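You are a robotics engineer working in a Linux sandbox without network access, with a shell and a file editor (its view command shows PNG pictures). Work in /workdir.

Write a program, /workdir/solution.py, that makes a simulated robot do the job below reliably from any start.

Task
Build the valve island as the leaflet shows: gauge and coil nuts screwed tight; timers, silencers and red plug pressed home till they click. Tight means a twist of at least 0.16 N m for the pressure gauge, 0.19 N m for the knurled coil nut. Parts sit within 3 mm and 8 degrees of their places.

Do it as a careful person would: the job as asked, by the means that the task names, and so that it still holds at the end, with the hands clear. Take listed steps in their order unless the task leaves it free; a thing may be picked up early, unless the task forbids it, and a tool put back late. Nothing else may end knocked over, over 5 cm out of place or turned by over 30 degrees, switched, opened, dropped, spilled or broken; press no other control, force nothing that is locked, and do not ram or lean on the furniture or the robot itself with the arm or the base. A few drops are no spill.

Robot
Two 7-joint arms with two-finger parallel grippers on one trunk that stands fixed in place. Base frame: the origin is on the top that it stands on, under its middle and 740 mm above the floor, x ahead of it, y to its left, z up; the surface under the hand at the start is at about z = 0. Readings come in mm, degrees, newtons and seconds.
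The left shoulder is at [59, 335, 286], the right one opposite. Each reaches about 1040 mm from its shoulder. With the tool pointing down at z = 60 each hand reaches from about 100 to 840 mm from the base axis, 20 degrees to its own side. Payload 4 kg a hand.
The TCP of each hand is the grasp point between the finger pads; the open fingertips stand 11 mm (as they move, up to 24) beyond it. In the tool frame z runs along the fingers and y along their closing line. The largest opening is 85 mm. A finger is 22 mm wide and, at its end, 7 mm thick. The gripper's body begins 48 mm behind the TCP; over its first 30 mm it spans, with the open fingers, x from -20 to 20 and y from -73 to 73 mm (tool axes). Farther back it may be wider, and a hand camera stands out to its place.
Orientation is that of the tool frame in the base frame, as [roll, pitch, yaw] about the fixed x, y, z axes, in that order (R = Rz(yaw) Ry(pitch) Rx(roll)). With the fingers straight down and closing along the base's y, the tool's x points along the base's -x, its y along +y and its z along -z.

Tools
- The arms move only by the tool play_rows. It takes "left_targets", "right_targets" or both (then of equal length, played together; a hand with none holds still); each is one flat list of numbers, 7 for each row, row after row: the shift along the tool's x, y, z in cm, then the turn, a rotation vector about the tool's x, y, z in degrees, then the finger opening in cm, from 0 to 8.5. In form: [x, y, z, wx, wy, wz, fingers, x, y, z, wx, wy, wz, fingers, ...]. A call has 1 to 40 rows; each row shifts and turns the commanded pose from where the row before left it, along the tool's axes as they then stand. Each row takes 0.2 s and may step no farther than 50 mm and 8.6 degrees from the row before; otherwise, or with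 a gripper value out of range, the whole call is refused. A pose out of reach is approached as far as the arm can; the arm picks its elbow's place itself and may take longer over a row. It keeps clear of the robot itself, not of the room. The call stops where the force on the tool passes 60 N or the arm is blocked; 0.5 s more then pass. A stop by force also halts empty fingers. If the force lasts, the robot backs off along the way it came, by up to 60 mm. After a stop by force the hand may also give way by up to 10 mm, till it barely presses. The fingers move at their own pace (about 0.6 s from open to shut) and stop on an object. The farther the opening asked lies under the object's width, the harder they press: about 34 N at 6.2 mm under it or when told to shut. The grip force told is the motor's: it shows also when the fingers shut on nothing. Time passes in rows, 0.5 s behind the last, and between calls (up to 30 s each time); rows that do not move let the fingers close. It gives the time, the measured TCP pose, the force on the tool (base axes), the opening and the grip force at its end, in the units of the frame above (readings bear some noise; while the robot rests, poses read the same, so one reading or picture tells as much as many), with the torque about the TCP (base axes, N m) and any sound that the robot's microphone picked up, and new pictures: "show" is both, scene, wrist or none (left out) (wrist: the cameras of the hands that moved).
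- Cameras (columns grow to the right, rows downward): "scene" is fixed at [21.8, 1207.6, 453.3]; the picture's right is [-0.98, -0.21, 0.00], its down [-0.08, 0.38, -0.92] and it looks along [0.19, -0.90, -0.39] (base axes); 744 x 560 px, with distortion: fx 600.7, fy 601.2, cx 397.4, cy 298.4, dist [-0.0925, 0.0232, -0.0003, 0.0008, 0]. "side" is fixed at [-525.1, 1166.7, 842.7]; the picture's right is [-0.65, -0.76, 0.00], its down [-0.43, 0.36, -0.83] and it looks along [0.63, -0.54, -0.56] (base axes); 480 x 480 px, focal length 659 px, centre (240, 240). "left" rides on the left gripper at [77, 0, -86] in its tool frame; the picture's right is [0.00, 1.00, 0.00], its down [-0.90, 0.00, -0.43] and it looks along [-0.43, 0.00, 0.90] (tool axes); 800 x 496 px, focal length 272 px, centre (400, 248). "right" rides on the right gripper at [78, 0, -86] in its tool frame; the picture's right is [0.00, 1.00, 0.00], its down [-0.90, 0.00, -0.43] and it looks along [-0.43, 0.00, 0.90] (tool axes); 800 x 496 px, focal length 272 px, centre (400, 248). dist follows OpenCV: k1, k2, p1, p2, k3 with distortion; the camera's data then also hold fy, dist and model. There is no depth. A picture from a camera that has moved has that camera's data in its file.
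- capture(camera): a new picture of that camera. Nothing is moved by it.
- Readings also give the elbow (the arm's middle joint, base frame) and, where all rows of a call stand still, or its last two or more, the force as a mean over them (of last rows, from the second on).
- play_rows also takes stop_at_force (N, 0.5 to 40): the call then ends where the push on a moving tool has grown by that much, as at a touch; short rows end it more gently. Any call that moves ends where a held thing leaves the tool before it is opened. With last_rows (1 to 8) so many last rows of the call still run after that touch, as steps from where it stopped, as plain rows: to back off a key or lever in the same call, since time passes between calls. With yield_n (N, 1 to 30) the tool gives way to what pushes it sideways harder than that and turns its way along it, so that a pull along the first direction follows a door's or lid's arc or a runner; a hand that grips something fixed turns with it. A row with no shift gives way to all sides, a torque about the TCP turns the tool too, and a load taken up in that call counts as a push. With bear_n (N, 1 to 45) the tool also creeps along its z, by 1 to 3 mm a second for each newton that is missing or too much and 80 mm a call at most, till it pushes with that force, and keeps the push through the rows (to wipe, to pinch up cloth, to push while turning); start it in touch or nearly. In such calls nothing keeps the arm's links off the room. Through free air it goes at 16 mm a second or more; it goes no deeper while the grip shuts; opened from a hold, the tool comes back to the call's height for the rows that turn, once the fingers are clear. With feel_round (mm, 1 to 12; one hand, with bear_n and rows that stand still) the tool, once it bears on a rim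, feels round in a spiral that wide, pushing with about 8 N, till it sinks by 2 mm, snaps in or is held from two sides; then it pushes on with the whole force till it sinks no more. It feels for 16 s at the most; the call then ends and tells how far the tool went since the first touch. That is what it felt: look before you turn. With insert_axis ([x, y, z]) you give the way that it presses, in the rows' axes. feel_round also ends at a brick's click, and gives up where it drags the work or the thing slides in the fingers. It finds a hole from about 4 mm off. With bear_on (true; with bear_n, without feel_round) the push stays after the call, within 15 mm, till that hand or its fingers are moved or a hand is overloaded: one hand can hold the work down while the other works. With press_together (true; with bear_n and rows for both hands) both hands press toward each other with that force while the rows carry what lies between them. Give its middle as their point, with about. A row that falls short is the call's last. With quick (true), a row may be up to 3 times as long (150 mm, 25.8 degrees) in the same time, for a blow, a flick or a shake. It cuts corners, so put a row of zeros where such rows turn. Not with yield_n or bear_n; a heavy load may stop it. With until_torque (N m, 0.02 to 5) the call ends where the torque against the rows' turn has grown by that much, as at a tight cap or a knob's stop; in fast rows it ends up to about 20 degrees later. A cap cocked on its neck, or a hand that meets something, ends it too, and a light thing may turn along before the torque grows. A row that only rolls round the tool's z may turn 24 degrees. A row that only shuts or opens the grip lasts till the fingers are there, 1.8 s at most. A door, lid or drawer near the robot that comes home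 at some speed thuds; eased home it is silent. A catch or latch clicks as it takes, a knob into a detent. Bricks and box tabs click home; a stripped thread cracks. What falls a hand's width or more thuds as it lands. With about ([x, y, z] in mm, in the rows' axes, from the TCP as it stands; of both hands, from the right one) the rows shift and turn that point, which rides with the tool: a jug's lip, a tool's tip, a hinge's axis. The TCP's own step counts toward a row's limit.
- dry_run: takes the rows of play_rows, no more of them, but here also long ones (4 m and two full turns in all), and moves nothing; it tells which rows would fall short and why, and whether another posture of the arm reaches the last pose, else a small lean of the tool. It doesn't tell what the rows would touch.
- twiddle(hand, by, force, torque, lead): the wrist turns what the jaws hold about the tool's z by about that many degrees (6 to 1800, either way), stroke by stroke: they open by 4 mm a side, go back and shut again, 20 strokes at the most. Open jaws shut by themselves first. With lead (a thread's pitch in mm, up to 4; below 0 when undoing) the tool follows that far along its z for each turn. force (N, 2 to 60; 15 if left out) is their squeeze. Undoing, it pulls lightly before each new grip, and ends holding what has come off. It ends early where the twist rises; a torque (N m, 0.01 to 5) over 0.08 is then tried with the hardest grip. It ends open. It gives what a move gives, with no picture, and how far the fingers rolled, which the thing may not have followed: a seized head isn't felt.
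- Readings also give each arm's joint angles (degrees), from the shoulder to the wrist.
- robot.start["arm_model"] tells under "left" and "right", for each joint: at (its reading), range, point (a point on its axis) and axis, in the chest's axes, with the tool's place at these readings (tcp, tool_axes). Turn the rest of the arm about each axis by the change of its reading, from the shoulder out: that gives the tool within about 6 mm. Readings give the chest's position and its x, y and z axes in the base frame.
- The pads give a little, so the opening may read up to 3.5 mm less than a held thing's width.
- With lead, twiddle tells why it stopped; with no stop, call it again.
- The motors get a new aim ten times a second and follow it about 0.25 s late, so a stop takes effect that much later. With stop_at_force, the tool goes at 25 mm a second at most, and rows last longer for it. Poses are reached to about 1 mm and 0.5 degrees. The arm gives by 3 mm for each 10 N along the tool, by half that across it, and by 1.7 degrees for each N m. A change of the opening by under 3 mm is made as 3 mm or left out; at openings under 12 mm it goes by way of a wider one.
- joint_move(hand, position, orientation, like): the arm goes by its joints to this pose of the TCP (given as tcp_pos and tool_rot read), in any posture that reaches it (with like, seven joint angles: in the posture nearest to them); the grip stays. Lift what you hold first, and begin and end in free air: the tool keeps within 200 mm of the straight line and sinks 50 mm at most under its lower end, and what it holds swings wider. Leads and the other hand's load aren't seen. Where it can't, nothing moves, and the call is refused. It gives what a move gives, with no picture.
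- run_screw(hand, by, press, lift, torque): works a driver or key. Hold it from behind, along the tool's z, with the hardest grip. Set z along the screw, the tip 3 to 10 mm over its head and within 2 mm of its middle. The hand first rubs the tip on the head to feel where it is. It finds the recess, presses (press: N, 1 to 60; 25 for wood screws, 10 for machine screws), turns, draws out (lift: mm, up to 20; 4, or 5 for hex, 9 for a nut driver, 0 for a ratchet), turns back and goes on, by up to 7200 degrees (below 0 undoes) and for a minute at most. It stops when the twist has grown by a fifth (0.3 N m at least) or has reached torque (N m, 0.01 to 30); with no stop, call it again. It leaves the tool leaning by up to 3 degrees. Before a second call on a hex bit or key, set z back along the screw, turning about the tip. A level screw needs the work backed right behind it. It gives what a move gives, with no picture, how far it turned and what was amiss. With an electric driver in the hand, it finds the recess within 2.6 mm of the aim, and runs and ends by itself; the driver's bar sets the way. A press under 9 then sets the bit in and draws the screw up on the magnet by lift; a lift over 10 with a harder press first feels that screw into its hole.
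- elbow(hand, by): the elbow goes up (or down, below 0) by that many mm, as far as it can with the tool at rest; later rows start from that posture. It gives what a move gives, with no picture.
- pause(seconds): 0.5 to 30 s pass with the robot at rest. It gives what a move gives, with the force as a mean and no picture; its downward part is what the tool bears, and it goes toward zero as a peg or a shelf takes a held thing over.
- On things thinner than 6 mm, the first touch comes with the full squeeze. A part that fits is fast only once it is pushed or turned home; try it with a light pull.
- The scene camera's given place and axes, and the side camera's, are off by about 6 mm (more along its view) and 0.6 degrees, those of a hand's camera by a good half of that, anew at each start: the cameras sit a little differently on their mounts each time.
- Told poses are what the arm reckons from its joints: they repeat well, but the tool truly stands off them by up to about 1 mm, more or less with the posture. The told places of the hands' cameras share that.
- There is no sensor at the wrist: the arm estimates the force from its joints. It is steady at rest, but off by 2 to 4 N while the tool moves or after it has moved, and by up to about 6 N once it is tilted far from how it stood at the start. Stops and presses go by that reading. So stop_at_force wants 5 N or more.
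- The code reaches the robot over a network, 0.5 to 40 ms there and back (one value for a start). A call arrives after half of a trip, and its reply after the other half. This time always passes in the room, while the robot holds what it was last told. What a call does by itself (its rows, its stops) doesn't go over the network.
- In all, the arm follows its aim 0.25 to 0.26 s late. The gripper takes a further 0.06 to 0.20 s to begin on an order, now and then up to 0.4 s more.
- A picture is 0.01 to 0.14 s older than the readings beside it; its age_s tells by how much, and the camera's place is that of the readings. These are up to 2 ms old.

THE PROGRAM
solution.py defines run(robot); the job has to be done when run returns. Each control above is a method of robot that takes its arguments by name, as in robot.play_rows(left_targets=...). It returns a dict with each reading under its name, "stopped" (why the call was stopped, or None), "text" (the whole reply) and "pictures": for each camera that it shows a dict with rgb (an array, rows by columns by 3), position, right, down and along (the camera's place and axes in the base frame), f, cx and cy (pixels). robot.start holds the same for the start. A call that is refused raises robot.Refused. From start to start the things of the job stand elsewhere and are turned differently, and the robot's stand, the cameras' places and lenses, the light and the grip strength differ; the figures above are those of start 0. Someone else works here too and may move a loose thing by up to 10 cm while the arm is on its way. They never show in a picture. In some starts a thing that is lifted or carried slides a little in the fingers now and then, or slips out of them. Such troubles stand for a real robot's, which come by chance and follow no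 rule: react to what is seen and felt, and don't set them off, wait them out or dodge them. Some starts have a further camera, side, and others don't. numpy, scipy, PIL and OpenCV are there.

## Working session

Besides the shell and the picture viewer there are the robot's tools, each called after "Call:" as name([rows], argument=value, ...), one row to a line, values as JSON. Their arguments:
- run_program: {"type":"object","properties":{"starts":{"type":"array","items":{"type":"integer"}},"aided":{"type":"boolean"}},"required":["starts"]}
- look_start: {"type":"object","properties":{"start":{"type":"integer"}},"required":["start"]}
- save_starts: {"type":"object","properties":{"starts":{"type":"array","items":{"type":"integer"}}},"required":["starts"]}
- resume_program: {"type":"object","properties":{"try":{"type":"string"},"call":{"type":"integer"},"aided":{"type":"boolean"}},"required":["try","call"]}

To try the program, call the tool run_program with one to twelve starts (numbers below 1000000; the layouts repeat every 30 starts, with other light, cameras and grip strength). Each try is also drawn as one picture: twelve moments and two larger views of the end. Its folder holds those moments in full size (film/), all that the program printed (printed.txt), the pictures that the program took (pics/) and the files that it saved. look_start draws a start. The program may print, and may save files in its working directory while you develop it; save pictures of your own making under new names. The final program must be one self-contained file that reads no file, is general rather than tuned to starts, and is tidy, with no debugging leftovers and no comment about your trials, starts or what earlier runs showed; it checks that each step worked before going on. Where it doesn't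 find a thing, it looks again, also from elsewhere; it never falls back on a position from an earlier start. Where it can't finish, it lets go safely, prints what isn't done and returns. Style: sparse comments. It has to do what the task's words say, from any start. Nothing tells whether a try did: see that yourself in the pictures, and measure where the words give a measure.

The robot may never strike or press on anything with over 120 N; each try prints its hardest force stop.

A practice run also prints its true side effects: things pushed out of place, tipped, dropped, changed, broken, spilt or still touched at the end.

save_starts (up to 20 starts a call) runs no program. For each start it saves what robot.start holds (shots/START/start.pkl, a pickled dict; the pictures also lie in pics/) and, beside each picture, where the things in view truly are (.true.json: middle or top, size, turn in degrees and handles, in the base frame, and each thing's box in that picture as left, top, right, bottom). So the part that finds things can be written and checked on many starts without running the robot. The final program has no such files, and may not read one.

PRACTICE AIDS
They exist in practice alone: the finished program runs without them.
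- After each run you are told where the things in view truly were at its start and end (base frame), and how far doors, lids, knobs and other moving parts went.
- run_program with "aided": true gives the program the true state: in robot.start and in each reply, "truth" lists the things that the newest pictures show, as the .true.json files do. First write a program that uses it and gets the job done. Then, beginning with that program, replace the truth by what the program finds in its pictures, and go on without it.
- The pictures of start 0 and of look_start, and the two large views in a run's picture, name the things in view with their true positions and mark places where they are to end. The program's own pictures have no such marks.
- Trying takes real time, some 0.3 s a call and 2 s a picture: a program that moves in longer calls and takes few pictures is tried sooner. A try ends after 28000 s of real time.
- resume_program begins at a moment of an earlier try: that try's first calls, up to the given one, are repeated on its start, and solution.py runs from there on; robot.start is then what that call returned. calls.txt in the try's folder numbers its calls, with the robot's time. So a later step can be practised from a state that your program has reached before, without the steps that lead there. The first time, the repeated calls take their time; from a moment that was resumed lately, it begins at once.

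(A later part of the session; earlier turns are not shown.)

```bash
cd /workdir && wc -l src/* && cat src/50_arm.py
```

```text
   94 src/10_geom.py
  196 src/20_body.py
  116 src/30_parts.py
  288 src/40_vision.py
  229 src/50_arm.py
  193 src/60_plan.py
  560 src/70_job.py
 1676 total


# ---------------------------------------------------------------- moving

LINKS = 420.8, 314.3, 309.5
LOWEST, HIGHEST, EASE = np.array([[-105, -25, 25, -115, 12, -170], [170, 115, 143.5, 115, 112, 170], [10, 10, 6, 25, 12, 25]])
NEVER = 1000.0
HOVER = 55.0
GIVE = 0.4
TIGHT = 0.35
# The robot keeps its arms' columns clear of a hand as if that were wide open: balls by tool x, y, z and radius.
HULL = np.array([[0, 55, -63, 21], [0, -55, -63, 21], [0, 38, 0, 17], [0, -38, 0, 17], [0, 0, 0, 17],
                 [-36, 0, -98, 26], [80, 0, -97, 23], [30, 0, -155, 55], [0, 0, -240, 60]])


def off_columns(poses):
    balls = HULL[:, :3] @ np.swapaxes(poses[..., :2, :3], -1, -2) + poses[..., None, :2, 3]
    return np.min([length(balls - column) - HULL[:, 3] - 50 for column in COLUMNS], (0, -1))


def stand_off(pose):
    away = min(pose[:2, 3] - COLUMNS, key=length)
    return shifted(pose, np.append(70 * unit(away), 0))


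class Relief:
    """How high things stand over the bench: as they are, and with a narrow, a fair and a wide margin round them."""
    MARGINS, CORNER, SHAPE = (0.5, 1.5, 5, 15), np.array([-400, -1000]), np.array([1400, 2200])

    def __init__(self, things):
        self.layers = np.full((4, *self.SHAPE), 10, np.int16)  # In tenths of a millimetre.
        solids = [(apply(thing.pose, corners), 18 * (thing.body is LEAFLETS)) for thing in things for corners in thing.body.corners]
        for corners, doubt in sorted(solids, key=lambda solid: solid[0][:, 2].max()):
            hull = cv2.convexHull(np.round(corners[:, :2] - self.CORNER)[:, ::-1].astype(np.int32))
            for layer, margin in zip(self.layers, self.MARGINS):
                height = 10 * (corners[:, 2].max() + margin)
                cv2.fillConvexPoly(layer, hull, height)
                cv2.polylines(layer, [hull], True, height, max(1, round(2 * (margin + doubt * (margin > 1))) - 1))

    def under(self, poses, cloud):
        """The heights of a cloud's points at some poses, and those of the layers there."""
        points = cloud @ np.swapaxes(poses[:, :3, :3], 1, 2) + poses[:, None, :3, 3]
        i, j = np.moveaxis(np.clip(points[..., :2] - self.CORNER + 0.5, 0, self.SHAPE - 1).astype(int), -1, 0)
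        return points[..., 2], self.layers[:, i, j] / np.float32(10)

    def overlaps(self, poses, cloud):
        """For each pose and margin: how many points of a cloud are too low."""
        return np.vstack([np.less(*self.under(some, cloud)).sum(-1).T for some in np.array_split(poses, 1 + len(poses) // 200)])

    def clear(self, poses, cloud, tight=False):
        """Which poses are fit for travel, even over a part that isn't known; tight ones may pass close by the trunk."""
        z, (_, narrow, _, wide) = self.under(poses, cloud)
        return (z > np.where(tight & (wide > 1000), np.maximum(narrow, 100), np.maximum(wide, 55))).all(-1)


class Arm:
    """One arm. It is planned as if its elbow stayed upright, which leaves six joints."""

    def __init__(self, robot, side):
        self.robot, self.side, self.last = robot, side, robot.start
        self.outward = 1 if side == "left" else -1
        self.shoulder = robot.start["chest position"] + 60 * X + 330 * self.outward * Y
        self.camera = Camera(robot.start["pictures"][side], self.pose)
        self.aim, self.opening = self.pose, 85.0
        self.failed_poses, self.clicked, self.toll = [], False, 0
        self.part = self.grasp = self.width = None

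    def reading(self, name):
        return self.last[f"{self.side}_{name}"]

    @property
    def pose(self):
        return frame(Rotation.from_euler("xyz", self.reading("tool_rot"), degrees=True).as_matrix(), self.reading("tcp_pos"))

    @property
    def carried(self):
        """Where the held part is."""
        return self.pose @ inv(self.grasp)

    @property
    def cloud(self):
        if self.part:
            return np.vstack([hand(self.width, self.width).cloud, apply(inv(self.grasp), self.part.body.cloud)])
        return hand(self.opening, self.opening).cloud

    def joints(self, poses):
        upper, fore, rest = LINKS
        v = poses[..., :3, 3] - rest * poses[..., :3, 2] - self.shoulder
        elbow = np.arccos(np.clip((length(v) ** 2 - upper ** 2 - fore ** 2) / (2 * upper * fore), -1, 1))
        lift = np.arctan2(length(v[..., :2]), v[..., 2]) - np.arctan2(fore * np.sin(elbow), upper + fore * np.cos(elbow))
        swing, lift, elbow = np.degrees([np.arctan2(v[..., 1], v[..., 0]), lift, elbow])
        M = np.swapaxes(rot(Z, swing) @ rot(Y, lift + elbow), -1, -2) @ poses[..., :3, :3]
        wrist = np.arctan2(M[..., 1, 2], M[..., 0, 2]), np.arccos(M[..., 2, 2].clip(-1, 1)), np.arctan2(-M[..., 2, 1], M[..., 2, 0])
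        return np.stack([swing, lift, elbow, *np.degrees(wrist)], -1)

    def tool(self, joints):
        swing, lift, elbow, twist, bend, roll = np.moveaxis(joints, -1, 0)
        upper = rot(Z, swing) @ rot(Y, lift)
        fore = upper @ rot(Y, elbow)
        R = fore @ rot(Z, twist) @ rot(Y, bend) @ rot(Z, roll + 180)
        return frame(R, self.shoulder + sum(link * axes[..., 2] for link, axes in zip(LINKS, (upper, fore, R))))

    def above(self, bearing, reach, z):
        """The easy pose at a place given from the shoulder: fingers down, camera outward."""
        return frame(rot(Z, bearing + 180) @ DOWN, self.shoulder * [1, 1, 0] + rot(Z, bearing) @ [reach, 0, z])

    def strain(self, poses):
        joints = self.joints(poses) * [self.outward, 1, 1, 1, 1, 1]
        room = np.concatenate([np.minimum(joints - LOWEST, HIGHEST - joints) / EASE, off_columns(poses)[..., None] / 15], -1)
        cost = np.sum(4 * ramp(room, 1, 0) ** 2 + NEVER * (room < 0), -1)
        for failed in self.failed_poses:
            far, turn = apart(poses, failed)
            cost = cost + 50 * (far < 100) * (turn < 25)
        return cost

    def way_to(self, poses):
        """Roughly the seconds that it takes to get there."""
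        far, _ = apart(poses, self.aim)
        return np.maximum(far / 200, abs(self.joints(poses) - self.joints(self.aim)).max(-1) / 40)

    def swing(self, A, B):
        """Poses from A to B, a row apart, with the joints turning evenly."""
        a, b, fine = self.joints(A), self.joints(B), np.linspace(0, 1, 61)
        poses = self.tool(a + np.outer(fine, b - a))
        far, turn = apart(poses[:-1], poses[1:])
        rows = np.cumsum([0, *np.maximum(far / 45, turn / 7.8)])
        return self.tool(a + np.outer(np.interp(np.linspace(0, rows[-1], int(rows[-1]) + 2), rows, fine), b - a))

    def route(self, A, B, relief, tight):
        """Up, across and down again, no higher than needed; None if there is no such way."""
        cloud, ends = self.cloud, []
        for end in (A, B):
            poses = shifted(end, np.outer([0, 20, 45, 75, 110, 160, 220], Z))
            ends.append(poses[relief.clear(poses, cloud, tight) & (self.joints(poses)[:, 2] > 15)])
        for start, stop in sorted(product(*ends), key=lambda pair: pair[0][2, 3] + pair[1][2, 3]):
            across = self.swing(start, stop)
            if relief.clear(across, cloud, tight).all() and off_columns(across).min() > min(4, *off_columns(np.array([A, B])) - 1):
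                up, down = line(A, start) + [start], [stop] + line(stop, B)
                return up * int(start[2, 3] > A[2, 3]) + list(across[1:]) + down * int(stop[2, 3] > B[2, 3])

    def path(self, goal, relief):
        """A route to a pose, if need be by way of an easy one, or of some that stand off a column."""
        bearings = np.linspace(self.joints(self.aim)[0], self.joints(goal)[0], 3)[[1, 0, 2]]
        vias = [[self.above(bearing, reach, z)] for reach, z in ((420, 200), (520, 250), (380, 380), (230, 300)) for bearing in bearings]
        first, last = ([stand_off(end)] * int(off_columns(end) < 20) for end in (self.aim, goal))
        vias += [first + via + last for via in [[]] + vias if first + last]
        for tight, via in product((False, True), [[]] + vias):
            stations = [self.aim, *via, goal]
            legs = [self.route(A, B, relief, tight) for A, B in zip(stations, stations[1:])]
            if all(legs):
                return sum(legs, [])

    def straighten(self, anyway=False):
        """Puts the arm right where its elbow has swung far out, or its wrist has bent or rolled the other way."""
        if abs(self.reading("joint angles")[2]) > 50:
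            self.last = self.robot.elbow(hand=self.side, by=400)
            note("played", self, [self.aim], {}, quiet=True)
        self.aim, real, planned = self.pose, self.reading("joint angles"), self.joints(self.pose)
        if anyway or abs(real[2]) > 75 or real[5] < 0 or abs(real[6] * self.outward - planned[5]) > 180:
            high = self.above(np.clip(planned[0], -50, 50), 330, 330)
            self.shift(max(230 - self.aim[2, 3], 0) * Z)
            self.go(frame(self.aim[:3, :3], high[:3, 3]))
            like = np.insert(self.joints(high), 2, 0) * [-self.outward, 1, 1, 1, self.outward, 1, self.outward]
            angles = Rotation.from_matrix(high[:3, :3]).as_euler("xyz", degrees=True)
            with suppress(self.robot.Refused):
                self.last = self.robot.joint_move(hand=self.side, position=high[:3, 3].tolist(), orientation=angles.tolist(), like=like.tolist())
            note("played", self, [high], {}, quiet=True)
            self.aim = self.pose

    def travel(self, goal, relief):
        """Goes to a pose; where that fails, it comes back the way it went."""
        self.straighten()
        start, poses = self.aim, self.path(goal, relief)
        if poses and not self.play(poses) and max(np.divide(apart(self.pose, goal), (8, 4))) < 1:
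            return
        if poses:
            behind = [start, *poses][:np.add(*apart(np.array(poses), self.pose)).argmin() + 1]
            self.play(line(self.aim, behind[-1]) + behind[-2::-1])
        self.failed_poses.append(goal)
        if len(self.failed_poses) % 3 == 2:
            self.straighten(anyway=True)
        raise Setback(f"the {self.side} hand didn't get to its place")

    def play(self, poses, **options):
        """Leads the commanded pose through these poses; gives the reason if that was stopped."""
        for first in range(0, len(poses), 40):
            some = np.array(poses[first:first + 40])
            steps = inv(np.array([self.aim, *some[:-1]])) @ some
            rows = np.column_stack([steps[:, :3, 3] / 10, rotvec(steps[:, :3, :3]), np.full(len(some), self.opening / 10)])
            self.last = self.robot.play_rows(**{self.side + "_targets": rows.round(5).ravel().tolist()}, **options)
            self.clicked |= any(sound in self.last["text"] for sound in ("heard: snap", "heard: click"))
            astray = max(np.divide(apart(self.pose, some[-1]), (4, 2))) > 1 + 0.15 * length(self.reading("force"))
            note("played", self, some, options, quiet=True)
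            self.aim = self.pose if self.last["stopped"] or astray else some[-1]
            if self.part and self.reading("grip_width") < self.width - 7:
                name, self.part = self.part.kind.name, None
                raise Setback(f"the {name} slipped out of the fingers")
            if self.last["stopped"] or astray:
                return self.last["stopped"] or (first + 40 < len(poses) and "fell short")

    def go(self, pose, step=45.0, **options):
        return self.play(line(self.aim, pose, step), **options)

    def shift(self, by, step=45.0, **options):
        return self.go(shifted(self.aim, by), step, **options)

    def steer(self, point, step=45.0, **options):
        """Shifts the hand so that the held part's tip, or else the TCP, comes to a point."""
        self.aim = frame(self.aim[:3, :3], self.pose[:3, 3])
        return self.shift(point - (self.carried if self.part else self.pose)[:3, 3], step, **options)

    def feel(self, radius, force):
        """Presses straight down and feels round for a hole."""
        self.play([self.aim] * 3, bear_n=force, feel_round=radius, insert_axis=(-self.aim[2, :3]).round(4).tolist())
        self.aim = shifted(self.pose, -GIVE * max(self.reading("force")[2], 0) * Z)

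    def set_fingers(self, opening):
        self.opening = min(opening, 85.0)
        self.play([self.aim])

    def release(self):
        play, self.part = self.part.kind.play, None
        self.set_fingers(self.width + play - 1)

    def look(self):
        picture = self.robot.capture(camera=self.side)["pictures"][self.side]
        view = View(self.camera, self.pose, self.reading("grip_width"), picture["rgb"])
        note("looked", self, view, picture, quiet=True)
        return view
```

```bash
cd /workdir && cat src/70_job.py | head -300
```

```text
# ---------------------------------------------------------------- what is known of the bench

class Station:
    """The manifold, what stands round it, the parts that have been found, and the pictures that are still true."""

    def __init__(self):
        self.base, self.fitted, self.loose, self.views = None, [], [], []
        self.pending = None  # A part that stands on its seat but isn't fast yet.

    @property
    def things(self):
        placed = (MANIFOLD, RACK, LEAFLETS, SURROUNDINGS) if self.base is not None else ()
        return [Thing(TRUNK, frame())] + [Thing(body, self.base) for body in placed] + self.fitted + self.loose

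    @property
    def relief(self):
        """What a travelling hand has to clear."""
        part = self.pending
        return Relief(self.things + ([Thing(part.body, shifted(part.pose, part.kind.entry * Z))] if part else []))

    def hiders(self, but=None):
        return [thing for thing in self.things if thing.body not in (LEAFLETS, SURROUNDINGS) and thing is not but]

    def free_seats(self, kind):
        seats = self.base @ kind.seats
        return np.array([seat for seat in seats if all(part.kind is not kind or apart(part.pose, seat)[0] > 10 for part in self.fitted)])

    def coming(self, kind, own=False):
        """What will be fitted before the parts of a kind, and perhaps those too."""
        return [Thing(other.body, seat) for other in ORDER[:ORDER.index(kind) + own] for seat in self.free_seats(other)]

    def at_hand(self, kind):
        return [part for part in self.loose if part.kind is kind]

    def missing(self, kind):
        return len(kind.seats) - sum(part.kind is kind for part in self.fitted + self.loose)

    def cells(self, step):
        """A grid of points on the bench, the manifold and the rack, and which of them a part can be taken from."""
        xs, ys = (np.arange(*limits, step) for limits in BENCH)
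        points = lifted(grid(xs, ys), 0)
        ours = np.all([body.distance(points + 8 * Z) > 0 for body in (LEAFLETS, SURROUNDINGS)], 0)
        for body in (MANIFOLD, RACK):
            points[body.distance(points + 10 * Z) < 0, 2] = body.bulk[0, 6]
        return apply(self.base, points).reshape(len(xs), len(ys), 3), ours.reshape(len(xs), len(ys))

    def bench_colour(self, views):
        cells, ours = self.cells(20)
        points = cells[ours]
        return np.median(np.vstack([view.image[view.pixels(points[view.sees(points + Z, self.hiders())])] for view in views]), 0)

    def detect(self, least):
        """Adds those missing parts that the pictures show with some least score."""
        cells, ours = self.cells(3)
        points = cells.reshape(-1, 3) + 10 * Z
        visible = np.array([view.sees(points, self.hiders()) & ours.ravel() for view in self.views])
        for kind in filter(self.missing, ORDER):
            masks = visible.reshape(-1, *cells.shape[:2])
            for part, _ in find_parts(kind, self.missing(kind), self.views, self.hiders(), cells, masks, least):
                if all(thing.body.distance(apply(inv(thing.pose), part.middle[None]))[0] > 2 for thing in self.hiders()):
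                    note("found", kind.name, part.middle, part.pose, _)
                    self.loose.append(part)
                    near = length(points - part.middle) < 150
                    visible[:, near] &= ~np.array([part.hides(points[near], view.eye, 2) for view in self.views])

    def base_in(self, view, held=()):
        """The manifold's pose as one picture has it, which takes up the arm's own small errors."""
        things = [thing for thing in self.hiders() if thing.body is not MANIFOLD] + list(held)
        base, share = fit(MANIFOLD, self.base, [view], things, (0.6, 0.6, 0.3, 0.02, 0.02, 0.1))
        note("local base", base[:3, 3] - self.base[:3, 3], share)
        return base if share > 0.15 else self.base


# ---------------------------------------------------------------- the job

class Job:
    def __init__(self, robot):
        self.robot, self.station = robot, Station()
        self.arms = [Arm(robot, side) for side in ("left", "right")]
        self.arm, self.last_place, self.baulked = None, None, False
        self.chance, self.troubles = np.random.default_rng(0), (Setback, robot.Refused, ValueError, IndexError)

    def travel(self, goal):
        self.arm.travel(goal, self.station.relief)

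    def park(self, arm):
        goal = arm.above(80 if arm.side == "left" else -30, 340, 400)
        if apart(arm.aim, goal)[0] > 20:
            arm.travel(goal, self.station.relief)

    def use(self, arm):
        if arm is not self.arm:
            self.park(next(other for other in self.arms if other is not arm))
            self.arm = arm
        if self.station.base is not None and not arm.camera.calibrated:
            self.calibrate()

    # ------------------------------------------------------------ looking

    def find_station(self):
        station = self.station
        bases = [find_manifold(View(arm.camera, arm.pose, 85, self.robot.start["pictures"][arm.side]["rgb"])) for arm in self.arms]
        station.base = next((base for base in bases if base is not None), None)
        for number, bearing, reach in ((0, 15, 280), (0, 50, 360), (0, -15, 360), (1, 62, 620), (0, 75, 440), (1, 30, 420)):
            if station.base is None:
                self.use(self.arms[number])
                self.travel(self.arm.above(bearing, reach, 380))
                station.base = find_manifold(self.arm.look())
        if station.base is None:
            raise Setback("the manifold is nowhere to be seen")
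        main, other = sorted(self.arms, key=lambda arm: abs(length((arm.shoulder - station.base[:3, 3])[:2]) - 450))
        main.toll, other.toll = 0, 8
        self.use(main)
        return True

    def viewpoints(self, targets, distances):
        """Poses from which the hand's camera looks at some points: steeply, or else from the side."""
        arm, relief = self.arm, self.station.relief
        for tilts, farther in (((-15, 0, 20), 0), ((-30, 0, 35, 50), 40), ((-45, -30, 45, 60), 120)):
            poses = []
            for target, distance, turn, tilt in product(targets, distances, range(0, 360, 30), tilts):
                R = rot(Z, turn) @ rot(Y, tilt) @ DOWN
                poses.append(frame(R, target - R @ ((distance + farther) * unit(Z - 0.2 * X) + arm.camera.mount[:3, 3])))
            poses = np.array(poses)
            poses = poses[(arm.strain(poses) < 3) & (off_columns(poses) > 25) & relief.clear(shifted(poses, -10 * Z), arm.cloud)]
            if len(poses) >= 4:
                return poses
        raise Setback(f"the {arm.side} hand finds no place to look from")

    def look_from(self, poses):
        views, poses = [], list(poses)
        while poses:
            with suppress(Setback):
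                self.travel(poses.pop(self.arm.way_to(np.array(poses)).argmin()))
                views.append(self.arm.look())
        return views

    def calibrate(self):
        """Looks at the manifold from all round, to learn where it is and how the camera sits."""
        station, camera = self.station, self.arm.camera
        first = not any(arm.camera.calibrated for arm in self.arms)
        views = []
        for distances, count in (((280,), 4), ((170, 190), 3)):
            poses = self.viewpoints([apply(station.base, TOP * Z)], distances)
            views += self.look_from(poses[spread_out(np.hstack([(poses @ camera.mount)[:, :3, 3], 100 * poses[:, :3, 0]]), count)])
        if len(views) < 4:
            raise Setback(f"the {self.arm.side} hand can't get to look at the manifold")
        camera.white = station.bench_colour(views)
        things = [thing for thing in station.hiders() if thing.body is not MANIFOLD]
        slack = (10, 10, 0.3, 0.05, 0.05, 2) if first else (1, 1, 0.3, 0.02, 0.02, 0.1)
        fits = [calibrate(camera, views, station.base, things, slack, guess) for guess in grid((-3, 3), (-3, 3), (-10, 0, 10))]
        note("  guesses", np.array([f[2] for f in fits]))
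        camera.mount, base, share = max(fits, key=lambda f: f[2])
        note("calibrated", base, np.degrees(base[1, 0]), (inv(camera.told) @ camera.mount)[:3, 3], rotvec((inv(camera.told) @ camera.mount)[:3, :3]), share, camera.white)
        if share < 0.35:
            camera.mount = camera.told
            raise Setback("the pictures of the manifold don't agree")
        camera.calibrated = True
        station.base = base if first else station.base
        station.views += views

    def survey(self, count, near):
        """Looks where the bench has been seen least, and most of all near a point if one is given."""
        station, arm = self.station, self.arm
        cells, ours = station.cells(25)
        points, things = cells[ours] + 8 * Z, station.hiders()

        def sharpness(view):
            return view.sees(points, things) * ramp(length(points - view.eye), 550, 180)

        need = np.exp(-2.0 * sum(map(sharpness, station.views), np.zeros(len(points))))
        targets = apply(station.base, grid((-200, -20, 160), (-200, 0, 190), [0]))
        if near is not None:
            need *= 1 + 30 * ramp(length((points - near)[:, :2]), 190, 90)
            targets = np.vstack([targets, near * [1, 1, 0]])
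        poses = self.viewpoints(targets + self.chance.uniform(-45, 45, targets.shape) * [1, 1, 0], (230, 310))
        gains = np.array([sharpness(View(arm.camera, pose, arm.opening)) for pose in poses])
        chosen = []
        for _ in range(count):
            chosen.append((gains @ need / (1 + 0.02 * arm.way_to(poses))).argmax())
            need *= np.exp(-2.0 * gains[chosen[-1]])
        station.views = station.views[-8:] + self.look_from(poses[chosen])

    def search(self, kinds):
        """Looks for the missing parts, first where the hand last worked, until all are found or enough has been tried."""
        station = self.station
        for attempt in range(4):
            if any(map(station.missing, kinds)):
                self.survey(3, self.last_place if attempt < 2 else None)
                station.detect(FAIR if attempt < 3 else FAINT)

    def forget(self, part, why):
        self.station.loose.remove(part)
        raise Setback(f"the {part.kind.name} {why}")

    def confirm(self, part):
        """Measures a loose part again from close by, and which side it rests on."""
        view, kind = self.arm.look(), part.kind
        pose, score = refit(part, view, self.station.hiders(but=part))
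        note("confirm", kind.name, apply(pose, kind.body.middle) - part.middle, apart(pose, part.pose)[1], score)
        if score < FAINT:
            self.station.views = [view]
            self.forget(part, "isn't where it was seen")
        part.pose = min(settled(kind.body, pose) @ kind.twins, key=lambda twin: apart(twin, part.pose)[1])

    def measure_grasp(self, view, things=()):
        """Corrects where the held part sits: about as gripped, slid along the fingers, or swung. Tells whether by much."""
        arm = self.arm
        kind, tool, expected = arm.part.kind, view.tool[:3, :3], view.tool @ inv(arm.grasp)
        was_up = expected[:3, :3] @ arm.part.pose[2, :3]
        level = unit(np.cross(tool[:, 1], was_up))
        axes = np.column_stack([level, tool[:, 1], np.cross(level, tool[:, 1])])
        middle, fits, options = apply(expected, kind.body.middle), [], {"loose": False, "doubt": 200}
        for x in (0, -2.5, 2.5):
            pose, score = judged(kind, shifted(expected, x * level), [view], things, (1, 0.2, 0.4, 0.3, 1, 0.3), axes=axes, **options)
            fits.append((pose, score / (1 + 0.2 * length(apply(pose, kind.body.middle) - middle))))
        for z in (-3.5, 3.5):
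            pose, score = judged(kind, shifted(expected, z * tool[:, 2]), [view], things, (0.6, 0.2, 1, 0.3, 1, 0.3), axes=tool, **options)
            fits.append((pose, score / 1.45))
        poses = turned(expected, tool[:, 1], np.arange(-40, 41, 10), apply(view.tool, 15 * Z))
        shifts = grid(np.arange(-10, 11, 2), [0], np.arange(-10, 11, 2)) @ tool.T
        pose, score = best_pose(kind, poses, shifts, [view], things, (3, 0.2, 3, 0.3, 6, 0.3), axes=tool, **options)
        fits.append((pose, score / 1.75))
        pose, _ = max(fits, key=lambda f: f[1])
        note("in hand", (apply(pose, kind.body.middle) - middle) @ tool, rotvec(pose[:3, :3] @ expected[:3, :3].T) @ tool, 100 * np.array([f[1] for f in fits]), "SLID" * int(np.argmax([f[1] for f in fits]) > 2))
        arm.grasp = inv(pose) @ view.tool
        return max(np.divide(apart(pose, expected), (6, 6))) > 1

    def height_over(self, kind, seat):
        """How far a part stands above its seat, or None if it isn't there from here or from elsewhere."""
        station, views = self.station, [self.arm.look()]
        for again in (True, False):
            local = station.base_in(views[-1], [Thing(kind.body, seat)]) @ inv(station.base) @ seat
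            fits = [judged(kind, shifted(local, z * Z), views[-1:], station.hiders(), (0.3, 0.3, 3, 0.5, 0.5, 1), loose=False)
                    for z in np.arange(0, min(kind.entry, 14) + 1, 2.5)]
            pose, score = max(fits, key=lambda f: f[1])
            note("height", kind.name, (pose - local)[:3, 3], apart(pose, local)[1], score)
            if score > FAIR:
                return pose[2, 3] - local[2, 3]
            if again:
                points = apply(seat, kind.body.cloud)
                poses = self.viewpoints([points.mean(0)], (170, 230))
                seen = [View(self.arm.camera, pose, self.arm.opening).sees(points, station.hiders()).mean() for pose in poses]
                views += self.look_from(poses[np.argsort(0.01 * self.arm.way_to(poses) - seen)[:1]])

    # ------------------------------------------------------------ handling

    def planner(self, parts, more=()):
        station = self.station
        return Planner(parts, station.free_seats(parts[0].kind), station.base, self.arms, [*station.things, *more])

    def fetch(self, parts):
        """Picks up one of some parts; tells whether it is held in a way that suits its seat."""
        station = self.station
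        for _ in range(3):
            grip = self.planner(parts).pick(self.arm)
            self.use(grip.arm)
            arm, part, grasp = grip.arm, grip.part, inv(grip.part.pose) @ grip.tool
            arm.opening = min(grip.width + grip.play, 85) or 35
            self.travel(shifted(grip.tool, HOVER * Z))
            self.confirm(part)
            tool = part.pose @ grasp
            relief = Relief([thing for thing in station.things if thing is not part])
            if max(np.divide(apart(tool, grip.tool), (12, 12))) < 1 and effort(arm, tool[None], grip.width, relief, grip.play)[0] < NEVER:
                break
        else:
            self.forget(part, "doesn't look the same twice")
        if grip.push is not None:
            arm.set_fingers(0)
        arm.go(shifted(tool, 42 * Z))
        for height in (14, 5, 0):
            if arm.steer(tool[:3, 3] + height * Z, 5, stop_at_force=9):
                break
        station.views = []
        if arm.pose[2, 3] > tool[2, 3] + 2.5:
            arm.failed_poses.append(tool)
            self.forget(part, "can't be reached: the fingers met something")
        if grip.push is not None:
            arm.shift(grip.push, 3, stop_at_force=12)
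            self.forget(part, "was hemmed in, and has been pushed aside")
        arm.set_fingers(0)
        if not -4.5 < arm.reading("grip_width") - grip.width < 3:
            arm.set_fingers(grip.width + grip.play)
            self.forget(part, "isn't between the fingers")
        station.loose.remove(part)
        arm.part, arm.width = part, grip.width
        arm.grasp = grasp @ frame(p=(inv(tool) @ arm.pose)[:3, 3] * [1, 0, 1])
        return grip.fitting

    def carry(self, to_seat):
        """Brings the held part over a seat or a free spot; gives the pose it is to get there, and whether that is a seat."""
        arm, station = self.arm, self.station
        for _ in range(3):
            goal, seated = self.planner([arm.part], station.coming(arm.part.kind)).put(arm, to_seat)
            self.travel(shifted(goal @ arm.grasp, (arm.part.kind.entry + 12 if seated else 45) * Z))
            view = arm.look()
            if not self.measure_grasp(view):
                break
```

```bash
cd /workdir && cat src/70_job.py | sed -n 301,560p
```

```text
            to_seat = False
        if seated:
            goal = station.base_in(view, [Thing(arm.part.body, arm.carried)]) @ inv(station.base) @ goal
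        arm.go(frame((goal @ arm.grasp)[:3, :3], arm.aim[:3, 3]))
        return goal, seated

    def put_down(self, goal):
        arm, part = self.arm, self.arm.part
        for height, step in ((25, 45), (6, 5), (-1.5, 1.5)):
            if arm.steer(goal[:3, 3] + height * Z, step, stop_at_force=6 if height < 0 else 9):
                break
        part.pose = settled(part.body, shifted(arm.carried, (goal - arm.carried)[2, 3] * Z))
        self.baulked = not self.baulked and arm.carried[2, 3] > goal[2, 3] + 8  # A second time, it is the part itself.
        if self.baulked:
            arm.failed_poses.append(arm.pose)
            raise Setback(f"something is in the way of the {part.kind.name}")
        arm.release()
        self.station.loose.append(part)
        arm.shift(HOVER * Z)

    def enter(self, seat):
        """Sets the held part's tip into what takes it, feeling round if it lands on the rim."""
        arm, kind = self.arm, self.arm.part.kind
        mouth = seat[:3, 3] + kind.entry * Z
        for height in (6, 2.5):
            arm.steer(mouth + height * Z, 3, stop_at_force=8)
        for radius in (0, 0, 0, 2, 3, 4):
            if radius:
                arm.feel(radius, 9)
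            else:
                arm.steer(mouth - (kind.lead + 3) * Z, 1.2 if kind.lead < 10 else 2.5, stop_at_force=6)
            note("enter", (arm.carried[:3, 3] - mouth), "felt" * bool(radius))
            if radius and kind.clicks and self.measure_grasp(arm.look(), self.station.hiders()):
                break
            if mouth[2] - arm.carried[2, 3] > kind.lead:
                return
        arm.steer(mouth + 12 * Z)
        raise Setback(f"the {kind.name} doesn't find its way in")

    def push(self, depth, force):
        """Pushes straight down by a depth, and on up to a force; then eases off."""
        arm = self.arm
        if not arm.go(shifted(arm.pose, -(depth + GIVE * force) * Z), 1.3, stop_at_force=force):
            arm.go(arm.pose)

    def press_home(self, kind, seat, height):
        """Presses on a part's top with the shut fingers of the hand that gets there best."""
        tools, relief = touches(seat[:3, 3] + kind.body.extent(Z) * Z), Relief(self.station.things)
        costs = {arm: effort(arm, shifted(tools, 2 * Z), 0, relief, 0) + 0.4 * arm.way_to(tools) for arm in self.arms}
        arm = min(self.arms, key=lambda arm: costs[arm].min() + 25 * (arm is not self.arm))
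        if costs[arm].min() >= NEVER:
            raise Setback(f"there is no room to press the {kind.name}")
        self.use(arm)
        tool, arm.opening, arm.clicked = tools[costs[arm].argmin()], 0, False
        self.travel(shifted(tool, (height + 25) * Z))
        for above in (10, 4):
            arm.steer(tool[:3, 3] + (height + above) * Z, 4, stop_at_force=9)
        self.push(height + 5, 36)
        arm.shift(HOVER * Z)

    def strokes(self, arm, tools, width, centre):
        """The best of some poses to begin a clockwise stroke from, and how far it may go."""
        turns = np.arange(0, 301, 15)
        poses = turned(tools[:, None], Z, -turns, centre)
        cost, rolls = effort(arm, poses, width, Relief(self.station.things)), arm.joints(poses)[..., 5]
        room = np.cumprod((cost < min(cost.min() + 14, NEVER)) & (abs(np.diff(rolls, prepend=rolls[:, :1])) < 45), 1)
        merit = room.sum(1) / (1 + lean(tools) / 15) - (cost * room).sum(1) / np.maximum(room.sum(1), 1) / 4
        return tools[merit.argmax()], turns[max(room[merit.argmax()].sum() - 1, 0)]

    def twist(self, degrees, step, pitch, centre, **options):
        """Shuts the fingers and turns them clockwise; gives how far, and whether that was stopped."""
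        arm, self.arm.opening = self.arm, 0
        angles = np.linspace(0, degrees, int(np.ceil(degrees / step)) + 1)
        poses = shifted(turned(arm.aim, Z, -angles, centre), np.outer(-angles / 360 * pitch, Z))
        stopped = arm.play(poses, quick=bool(step > 8.5), **options)
        return angles[apart(poses, arm.pose)[1].argmin()], bool(stopped)

    def screw_home(self, kind, seat, left):
        """Screws a part down till it stops the hand again and again, or the fingers slip round it.

        Tells whether it stopped where its thread should end.
        """
        pitch, centre, width = kind.thread[0], seat[:3, 3], kind.widths[0]
        tools = (shifted(seat, Z) @ kind.twins[:, None] @ kind.grasps[kind.fitting & (kind.grasps[:, 2, 2] < -0.85)]).reshape(-1, 4, 4)
        plans = {arm: self.strokes(arm, tools, width, centre) for arm in self.arms}
        arm = max(self.arms, key=lambda arm: min(plans[arm][1], 90) + (arm is self.arm))
        start, room = plans[arm]
        if room < 45:
            raise Setback(f"there is no room to turn the {kind.name}")
        self.use(arm)
        arc, stops, misses, arm.opening = turned(start, Z, -np.arange(0, room + 1, 5), centre), 0, 0, width + 10
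        if arm.aim[2, 3] > start[2, 3] + 15 or apart(arm.aim, arc)[1].min() > 6:
            self.travel(shifted(start, 35 * Z))
            arm.go(start, 5, stop_at_force=12)

        def stroke(degrees, step, **options):
            arm.play([arm.aim, *arc[:apart(arc, arm.aim)[1].argmin() + 1][::4][::-1]], quick=True)
            if apart(arm.pose, start)[0] > 1.5:
                arm.aim = arm.pose
                arm.go(start)
            turned_by, stopped = self.twist(min(degrees, room), step, pitch, centre, **options)
            held, arm.opening = abs(arm.reading("grip_width") - width) < 4, width + 10
            note("stroke", turned_by, stopped, left - turned_by, arm.reading("wrist_torque"), arm.reading("finger_force"), "MISS" * (not held), "LAST" * (not options))
            if not held:
                arm.set_fingers(width + 10)
            return turned_by * held, stopped and held, held

        while stops < (3 if left < 300 else 6) and left > -600 and misses < 2:
            fast = not stops and (kind is NUT or left > room + 250)
            turned_by, stopped, held = stroke(120 if stops else room, 24 if fast else 7.5, until_torque=TIGHT)
            left, stops, misses = left - turned_by, (stops * (turned_by < 45) + 1) * stopped, (misses + 1) * (not held)
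        # The hand turns back a little after a stop by torque, so the last turn has none: the fingers slip instead.
        slipped = 0
        while slipped < 100 and misses < 2:
            turned_by, _, held = stroke(150, 7.5)
            slipped, misses = slipped + max(turned_by, 15) * held, (misses + 1) * (not held)
        arm.set_fingers(width + 10)
        if misses:
            self.station.pending = None
            raise Setback(f"the {kind.name} didn't stay on its seat")
        return stops == 3

    def mount(self, seat):
        """Sets the held part on its seat and lets go; gives the degrees that it still has to be turned."""
        arm, kind = self.arm, self.arm.part.kind
        self.enter(seat)
        arm.clicked, left = False, kind.thread and kind.thread[1]
        if kind.thread:
            room = min(self.strokes(arm, arm.aim[None], arm.width, seat[:3, 3])[1], 300 / (1 + lean(arm.aim) / 20))
            left -= self.twist(room, 8, kind.thread[0], seat[:3, 3], until_torque=TIGHT)[0]
        elif kind.short:
            arm.steer(seat[:3, 3] + kind.short * Z, 1.3, stop_at_force=8)
        elif kind.clicks:
            self.push(arm.carried[2, 3] - seat[2, 3], 28)
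            if not arm.clicked and arm.carried[2, 3] > seat[2, 3] + 4:
                arm.feel(3, 25)
            if not arm.clicked and arm.carried[2, 3] > seat[2, 3] + kind.entry - 2.5:
                arm.shift(15 * Z)
                raise Setback(f"the {kind.name} doesn't go in")
        note("let go at", arm.carried[2, 3] - seat[2, 3], arm.clicked)
        arm.release()
        return left

    def fasten(self, kind, seat, left):
        """Screws or presses home a part that stands on its seat; where no stop or click tells of that, it looks."""
        station = self.station
        station.pending = part = Thing(kind.body, seat, kind)
        for attempt in range(4):
            home = self.screw_home(kind, seat, left) if kind.thread else self.arm.clicked or not kind.clicks
            if self.arm.aim[2, 3] < seat[2, 3] + kind.body.extent(Z) + 35:
                self.arm.shift(HOVER * Z)
            height = 0 if home else self.height_over(kind, seat)
            if height is None:
                station.pending = None
                raise Setback(f"the {kind.name} didn't stay on its seat")
            if home or height < 2 and (kind.thread or attempt > 1):
                station.fitted.append(part)
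                station.pending, self.arm.failed_poses = None, []
                return
            if kind.thread:
                left = height / kind.thread[0] * 360
            else:
                self.press_home(kind, seat, height)
        raise Setback(f"the {kind.name} doesn't go home")

    def handle(self, parts, to_seat):
        """Takes one of some parts, and fits it or puts it down again."""
        try:
            goal, seated = self.carry(self.fetch(parts) and to_seat)
            if seated:
                self.fasten(parts[0].kind, goal, self.mount(goal))
            else:
                self.put_down(goal)
        finally:
            self.last_place = self.arm.pose[:3, 3]

    def advance(self, kind):
        """Brings a part of a kind to its seat, or a step nearer; tells whether all of the kind are fitted."""
        station = self.station
        if station.pending is None:
            self.search([kind])
        if station.pending is None and station.at_hand(kind):
            strays = [part for part in station.at_hand(kind) if part.middle[2] > TOP]
            self.handle(strays[:1] or station.at_hand(kind), to_seat=True)
        else:
            taken = (seat for seat in station.free_seats(kind) if self.height_over(kind, seat) is not None)
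            seat = station.pending.pose if station.pending else next(taken, None)
            if seat is None:
                raise Setback(f"no {kind.name} is to be seen")
            self.arm.clicked = False
            self.fasten(kind, seat, kind.thread and kind.thread[1])
        return not len(station.free_seats(kind))

    def make_way(self):
        """Moves off a part that the growing island would hem in; tells whether there is none left."""
        station = self.station
        self.search(ORDER)
        for part in station.loose:
            near = MANIFOLD.distance(apply(inv(station.base), part.middle[None]))[0] < 40
            if near and hemmed_in(part, self.arms, station.things, station.coming(part.kind, own=True)):
                self.handle([part], to_seat=False)
                return False
        return True

    def get_clear(self):
        """Puts down what the hand holds, and lifts it out of the work."""
        arm = self.arm
        if arm and arm.part:
            self.put_down(self.carry(False)[0])
        elif arm and arm.aim[2, 3] < 125:
            arm.shift(HOVER * Z)

    def persist(self, step, tries):
        """Repeats a step until it tells that it is done; tells whether that came about."""
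        troubles = []
        for _ in range(tries):
            note("checkpoint", self)
            try:
                if self.arm and self.arm.part:
                    self.get_clear()
                if step():
                    return True
            except self.troubles as trouble:
                note("trouble", __import__("traceback").format_exc() if not isinstance(trouble, Setback) else "")
                print(f"Trying again: {trouble}.")
                with suppress(*self.troubles):
                    self.get_clear()
                troubles.append(str(trouble))
                if troubles.count(troubles[-1]) % 3 == 0:  # Something that is believed must be wrong.
                    self.station.loose, self.station.views = [], []
        return False

    def build(self):
        if self.persist(self.find_station, 3):
            self.persist(self.make_way, 5)
            for kind in ORDER:
                if not self.persist(partial(self.advance, kind), 9 + 4 * len(kind.seats)):
                    break

    def finish(self):
        """Takes both hands clear, and says what isn't done."""
        for arm in self.arms:
            with suppress(*self.troubles):
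                if arm.part:
                    arm.shift(-arm.aim[2, 3] * Z, 5, stop_at_force=6)
                    arm.release()
                self.park(arm)
        for kind in ORDER:
            count = len(kind.seats) - sum(part.kind is kind for part in self.station.fitted)
            if count:
                print(f"Not done: {count} of {len(kind.seats)}, {kind.name}.")


def run(robot):
    job = Job(robot)
    note("begin", job)
    try:
        job.build()
    finally:
        job.finish()
```

```bash
cd /workdir && cat src/30_parts.py; ls runs/035_start50 runs/035_start50/film; grep -n '!!' runs/035_start50/log.txt
```

```text
# ---------------------------------------------------------------- the station and its parts

TOP = 32.0
STEMS = (-56, 0, 56)
RINGS = np.array([[-43, -73, 33.3], [-43, 73, 33.3], [-43, 30, 33.3]])
MANIFOLD = Body(
    block(-62.5, 62.5, -95, 95, 0, TOP, "metal", 3), block(-11, 11, -116, 116, 0, 3),
    *[rod(4.5, 3, 7.5, None, 0, y) for y in (-106, 106)],
    *[rod(r, z, z, colour, x, y) for (x, y, z), ring, hole in zip(RINGS, (8, 8, 7), (3.7, 3.7, 2.8))
      for r, colour in ((ring, "blue"), (hole, "black"))],
    rod(9.1, 33.7, 33.7, "metal", -43, -20), rod(5.4, 33.7, 33.7, "black", -43, -20),
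    *[rod(r, z0, z1, "metal", x, y) for y in STEMS for r, z0, z1, x in ((6, TOP, 68, 42), (3.9, 68, 77.3, 42), (2.5, TOP, 38.5, 10))])
RACK = Body(block(-68, 148, 158, 202, 0, 21))
# What to keep off, seen from the manifold: the leaflets, the wall and the kit beyond the tape.
LEAFLETS = Body(*[block(256 + x, 900, y - 210, y + 210, 0, 10 + 1.38 * x) for x in range(0, 196, 7) for y in (0, -605)])
SURROUNDINGS = Body(block(470, 900, -1500, 900, 0, 1500), block(50, 150, -420, -300, 0, 18), block(-62, 24, -420, -334, 0, 66),
                    block(116, 148, -420, -362, 0, 46), block(-130, 200, -900, -415, 0, 150))
BENCH = (-340, 400), (-400, 340)
COLUMNS = np.array([[60, -330], [60, 330]])
TRUNK = Body(rod(51, 0, 45), block(-130, 77, -28, 28, 68, 88, None, 8), block(-400, 20, -22, 22, 88, 1500, None, 20),
             *[rod(50, 0, 1500, None, x, y) for x, y in COLUMNS])


def lay(down):
    """The rotation that makes a part's direction point down."""
    axis = np.cross(down, -Z)
    return rot(unit(axis) if length(axis) > 1e-6 else Y, np.degrees(np.arccos(-unit(down)[2])))


class Kind:
    """A sort of part, drawn as it stands when fitted.

    seats: its places on the manifold. entry: how far above its seat it meets what takes it.
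    lead: how much of that way it sinks under a light touch. short: how much of it the fingers can't follow.
    thread: pitch and degrees of turn, if it is screwed. clicks: it is a push fit.
    spins: turns about z that change nothing. downs: the sides it may rest on; it is put down on the first two.
    grips: closing axis, middle, width and how far the pads may jut out sideways; only the first suits the seat.
    floor: the lowest the fingers may be.
    patches: colours it is spotted by, each with its height, a radius where it shows and one where it doesn't.
    """

    def __init__(self, name, body, seats, entry, lead, spins, downs, grips, floor, patches, thread=None, clicks=False, short=0):
        self.name, self.body, self.seats = name, body, frame(p=seats)
        self.entry, self.lead, self.floor, self.thread, self.clicks, self.patches = entry, lead, floor, thread, clicks, patches
        self.short, self.play = short, 10 if thread else 7
        self.round, self.twins = spins > 2, frame(rot(Z, np.arange(spins) * 360 / spins))
        self.rests = np.array([frame(lay(down), body.extent(unit(down)) * Z) for down in downs])
        limits = [(unit(down), body.extent(unit(down)) - 2) for down in downs if length(down) == 1]
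        found = [(self.grasp(closing * sign, middle, width, tilt, limits, overhang), width, i == 0)
                 for i, (closing, middle, width, overhang) in enumerate(grips)
                 for sign in ((1,) if spins > 1 and closing[2] == 0 else (1, -1)) for tilt in range(-180, 180, 15)]
        self.grasps, self.widths, self.fitting = (np.array(column) for column in zip(*[f for f in found if f[0] is not None]))

    def grasp(self, closing, middle, width, tilt, limits, overhang):
        """The tool's pose in the part, with the pads drawn back from whatever the part may stand on."""
        along = rot(closing, tilt) @ (X if closing[2] else -Z)
        across = np.cross(closing, along)
        end = middle + 10 * along
        for down, limit in [(-Z, -self.floor)] + [(s * d, v) for d, v in limits for s in ((1, -1) if d[0] and self.round else (1,))]:
            if down @ along > 0.2 and abs(down @ closing) < 0.5:
                end = end - down * max(0, down @ end + 11 * abs(down @ across) - limit - overhang * abs(down[0]))
        if min((end - middle) @ along, 11 - abs((end - middle) @ across)) > 0.5:
            return frame(np.column_stack([across, closing, along]), end - fingertip(width) * along)

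    def resting(self, poses):
        """The number of the rest that each pose is nearest to."""
        ups = (poses[..., None, :, :] @ self.twins)[..., 2, :3]
        return (ups @ self.rests[:, 2, :3].T).max(-2).argmax(-1)

    def lies(self, rests, step):
        """The ways it may rest, with its middle over the origin."""
        poses = []
        for rest in rests:
            upright = abs(rest[2, 2]) > 0.99
            rest = shifted(rest, -apply(rest, self.body.middle) * [1, 1, 0])
            poses += list(frame(rot(Z, np.arange(0, 360 / len(self.twins) if upright else 360, max(step, 15)))) @ rest)
        return np.array(poses)


GAUGE = Kind(
    "pressure gauge",
    Body(rod(5, 0, 8, "bronze"), rod(7.5, 8, 17.5, "bronze"), rod(20, 17.5, 36.5, "black"), rod(18.2, 36.5, 36.5, "white")),
    seats=[(-43, -20, 26.5)], entry=7.2, lead=2.5, spins=24, downs=[-Z, -X, Z, -0.9 * X - 0.79 * Z],
    grips=[(Y, 27.5 * Z, 40, 0)], floor=12, patches=[("black", 36, 19.5, 14), ("black", 22, 12, 36)], thread=(1.0, 1050))
COIL = Kind(
    "coil",
    Body(block(-15, 15, -15, 15, 0, 36, "black", 2.5), block(-47, -15, -15, 15, 0, 19.5, "black", 2.5),
         block(-35.7, -28.3, -6, 6, 19.5, 27.5, "white", 0.5), rod(6.2, 36, 36, "black")),
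    seats=[(42, y, TOP) for y in STEMS], entry=45.3, lead=41.5, spins=1, downs=[-Z, X, Y, -Y, -X, Z, Z - 0.42 * X],
    grips=[(Y, 18 * Z - 6 * X, 30, 0), (X, 12 * Z - 16 * X, 62, 0), (Z, 18 * Z, 36, 0)], floor=2,
    patches=[("black", 14, 8, 46)])
NUT = Kind(
    "coil nut",
    Body(rod(7.5, 0, 4.5, "metal"), rod(12, 4.5, 14, "metal"), rod(4.5, 14, 14, "black"), rod(4.5, 0, 0, "black")),
    seats=[(42, y, 68) for y in STEMS], entry=9.3, lead=0.8, spins=24, downs=[-Z, -X, Z],
    grips=[(Y, 9.5 * Z, 25, 0), (Y, 9 * Z, 25, 4)], floor=2.5, patches=[("black", 13.5, 1.5, 9)], thread=(1.2, 2200))
TIMER = Kind(
    "timer",
    Body(block(-13.5, 13.5, -13.5, 13.5, 0, 30.3, "yellow", 2.5), rod(5.3, 30.3, 30.3, "black"),
         block(-4.6, 4.6, -0.9, 0.9, 30.3, 30.3, "white"), *[rod(1.3, 30.3, 30.3, "green", 0, y) for y in (-9, 9)],
         block(-4.3, 4.3, -6.3, 6.3, 0, 0, "black")),
    seats=[(10, y, 52) for y in STEMS], entry=7.5, lead=-1.5, spins=2, downs=[-Z, X, Y, Z],
    grips=[(Y, 16 * Z, 27, 0), (X, 16 * Z, 27, 0), (Z, 15 * Z, 30, 0)], floor=2,
    patches=[("yellow", 15, 8, 27)], clicks=True)
SILENCER = Kind(
    "silencer", Body(rod(3.75, 0, 14, "black"), rod(7.8, 14, 19.7, "black"), rod(7.5, 19.7, 48.7, "bronze")),
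    seats=RINGS[:2] - 12 * Z, entry=12, lead=5, spins=24, downs=[-X, Z],
    grips=[(Y, 35 * Z, 15.4, 0)], floor=15, patches=[("bronze", 8, 3, 19)], clicks=True)
PLUG = Kind(
    "red plug", Body(rod(2.8, 0, 14, "black"), rod(6.5, 14, 31.7, "red")),
    seats=RINGS[2:] - 12 * Z, entry=12, lead=2.5, spins=24, downs=[-X, Z],
    grips=[(Y, 28.5 * Z, 13.4, 0), (Y, 20 * Z, 13.4, 4)], floor=12.5,
    patches=[("red", 7, 2.5, 15)], clicks=True, short=7)
ORDER = GAUGE, COIL, NUT, TIMER, SILENCER, PLUG
runs/035_start50:
calls.txt
film
film.png
log.txt
pics
printed.txt
solution.py
state0.pkl
state118.pkl
state146.pkl
state15.pkl
state173.pkl
state201.pkl
state228.pkl
state257.pkl
state27.pkl
state285.pkl
state316.pkl
state347.pkl
state36.pkl
state64.pkl
state91.pkl
view001.pkl
view002.pkl
view003.pkl
view004.pkl
view005.pkl
view006.pkl
view007.pkl
view008.pkl
view009.pkl
view010.pkl
view011.pkl
view012.pkl
view013.pkl
view014.pkl
view015.pkl
view016.pkl
view017.pkl
view018.pkl
view019.pkl
view020.pkl
view021.pkl
view022.pkl
view023.pkl
view024.pkl
view025.pkl
view026.pkl
view027.pkl
view028.pkl
view029.pkl
view030.pkl
view031.pkl
view032.pkl
view033.pkl
view034.pkl
view035.pkl
view036.pkl
view037.pkl
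view038.pkl
view039.pkl
view040.pkl
view041.pkl
view042.pkl
view043.pkl
view044.pkl
view045.pkl
view046.pkl
view047.pkl
view048.pkl
view049.pkl
view050.pkl
view051.pkl
view052.pkl
view053.pkl
view054.pkl
view055.pkl
view056.pkl
view057.pkl
view058.pkl
view059.pkl
view060.pkl
view061.pkl
view062.pkl
view063.pkl
view064.pkl
view065.pkl
view066.pkl
view067.pkl
view068.pkl
view069.pkl
view070.pkl
view071.pkl
view072.pkl
view073.pkl
view074.pkl
view075.pkl
view076.pkl
view077.pkl
view078.pkl
view079.pkl
view080.pkl
view081.pkl
view082.pkl
view083.pkl
view084.pkl
view085.pkl
view086.pkl
view087.pkl
view088.pkl
view089.pkl
view090.pkl
view091.pkl
view092.pkl
view093.pkl
view094.pkl
view095.pkl
view096.pkl
view097.pkl
view098.pkl
view099.pkl
view100.pkl
view101.pkl
view102.pkl
view103.pkl
view104.pkl
view105.pkl
view106.pkl
view107.pkl
view108.pkl
view109.pkl
view110.pkl
view111.pkl
view112.pkl
view113.pkl
view114.pkl
view115.pkl
view116.pkl
view117.pkl
view118.pkl
view119.pkl
view120.pkl
view121.pkl
view122.pkl
view123.pkl
view124.pkl
view125.pkl
view126.pkl
view127.pkl
view128.pkl
view129.pkl
view130.pkl
view131.pkl
view132.pkl
view133.pkl
view134.pkl
view135.pkl
view136.pkl
view137.pkl
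view138.pkl
view139.pkl
view140.pkl
view141.pkl
view142.pkl
view143.pkl
view144.pkl
view145.pkl
view146.pkl
view147.pkl
view148.pkl
view149.pkl
view150.pkl
view151.pkl
view152.pkl
view153.pkl
view154.pkl
view155.pkl
view156.pkl
view157.pkl
view158.pkl
view159.pkl
view160.pkl
view161.pkl
view162.pkl
view163.pkl
view164.pkl
view165.pkl
view166.pkl
view167.pkl
view168.pkl
view169.pkl
view170.pkl
view171.pkl
view172.pkl
view173.pkl
view174.pkl
view175.pkl
view176.pkl
view177.pkl
view178.pkl
view179.pkl
view180.pkl
view181.pkl
view182.pkl

runs/035_start50/film:
00_0s.png
01_26s.png
02_88s.png
03_124s.png
04_180s.png
05_238s.png
06_301s.png
07_388s.png
08_487s.png
09_621s.png
10_778s.png
11_953s.png
308:!! Trying again: the pressure gauge slipped out of the fingers.
531:!! Trying again: no pressure gauge is to be seen.
714:!! Trying again: no pressure gauge is to be seen.
890:!! Trying again: no pressure gauge is to be seen.
1301:!! Trying again: no pressure gauge is to be seen.
1496:!! Trying again: no pressure gauge is to be seen.
1713:!! Trying again: no pressure gauge is to be seen.
2134:!! Trying again: no pressure gauge is to be seen.
2320:!! Trying again: no pressure gauge is to be seen.
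2495:!! Trying again: no pressure gauge is to be seen.
3016:!! Trying again: no pressure gauge is to be seen.
3217:!! Trying again: no pressure gauge is to be seen.
3420:!! Trying again: no pressure gauge is to be seen.
3422:!! Not done: 1 of 1, pressure gauge.
3423:!! Not done: 3 of 3, coil.
3424:!! Not done: 3 of 3, coil nut.
3425:!! Not done: 3 of 3, timer.
3426:!! Not done: 2 of 2, silencer.
3427:!! Not done: 1 of 1, red plug.
```

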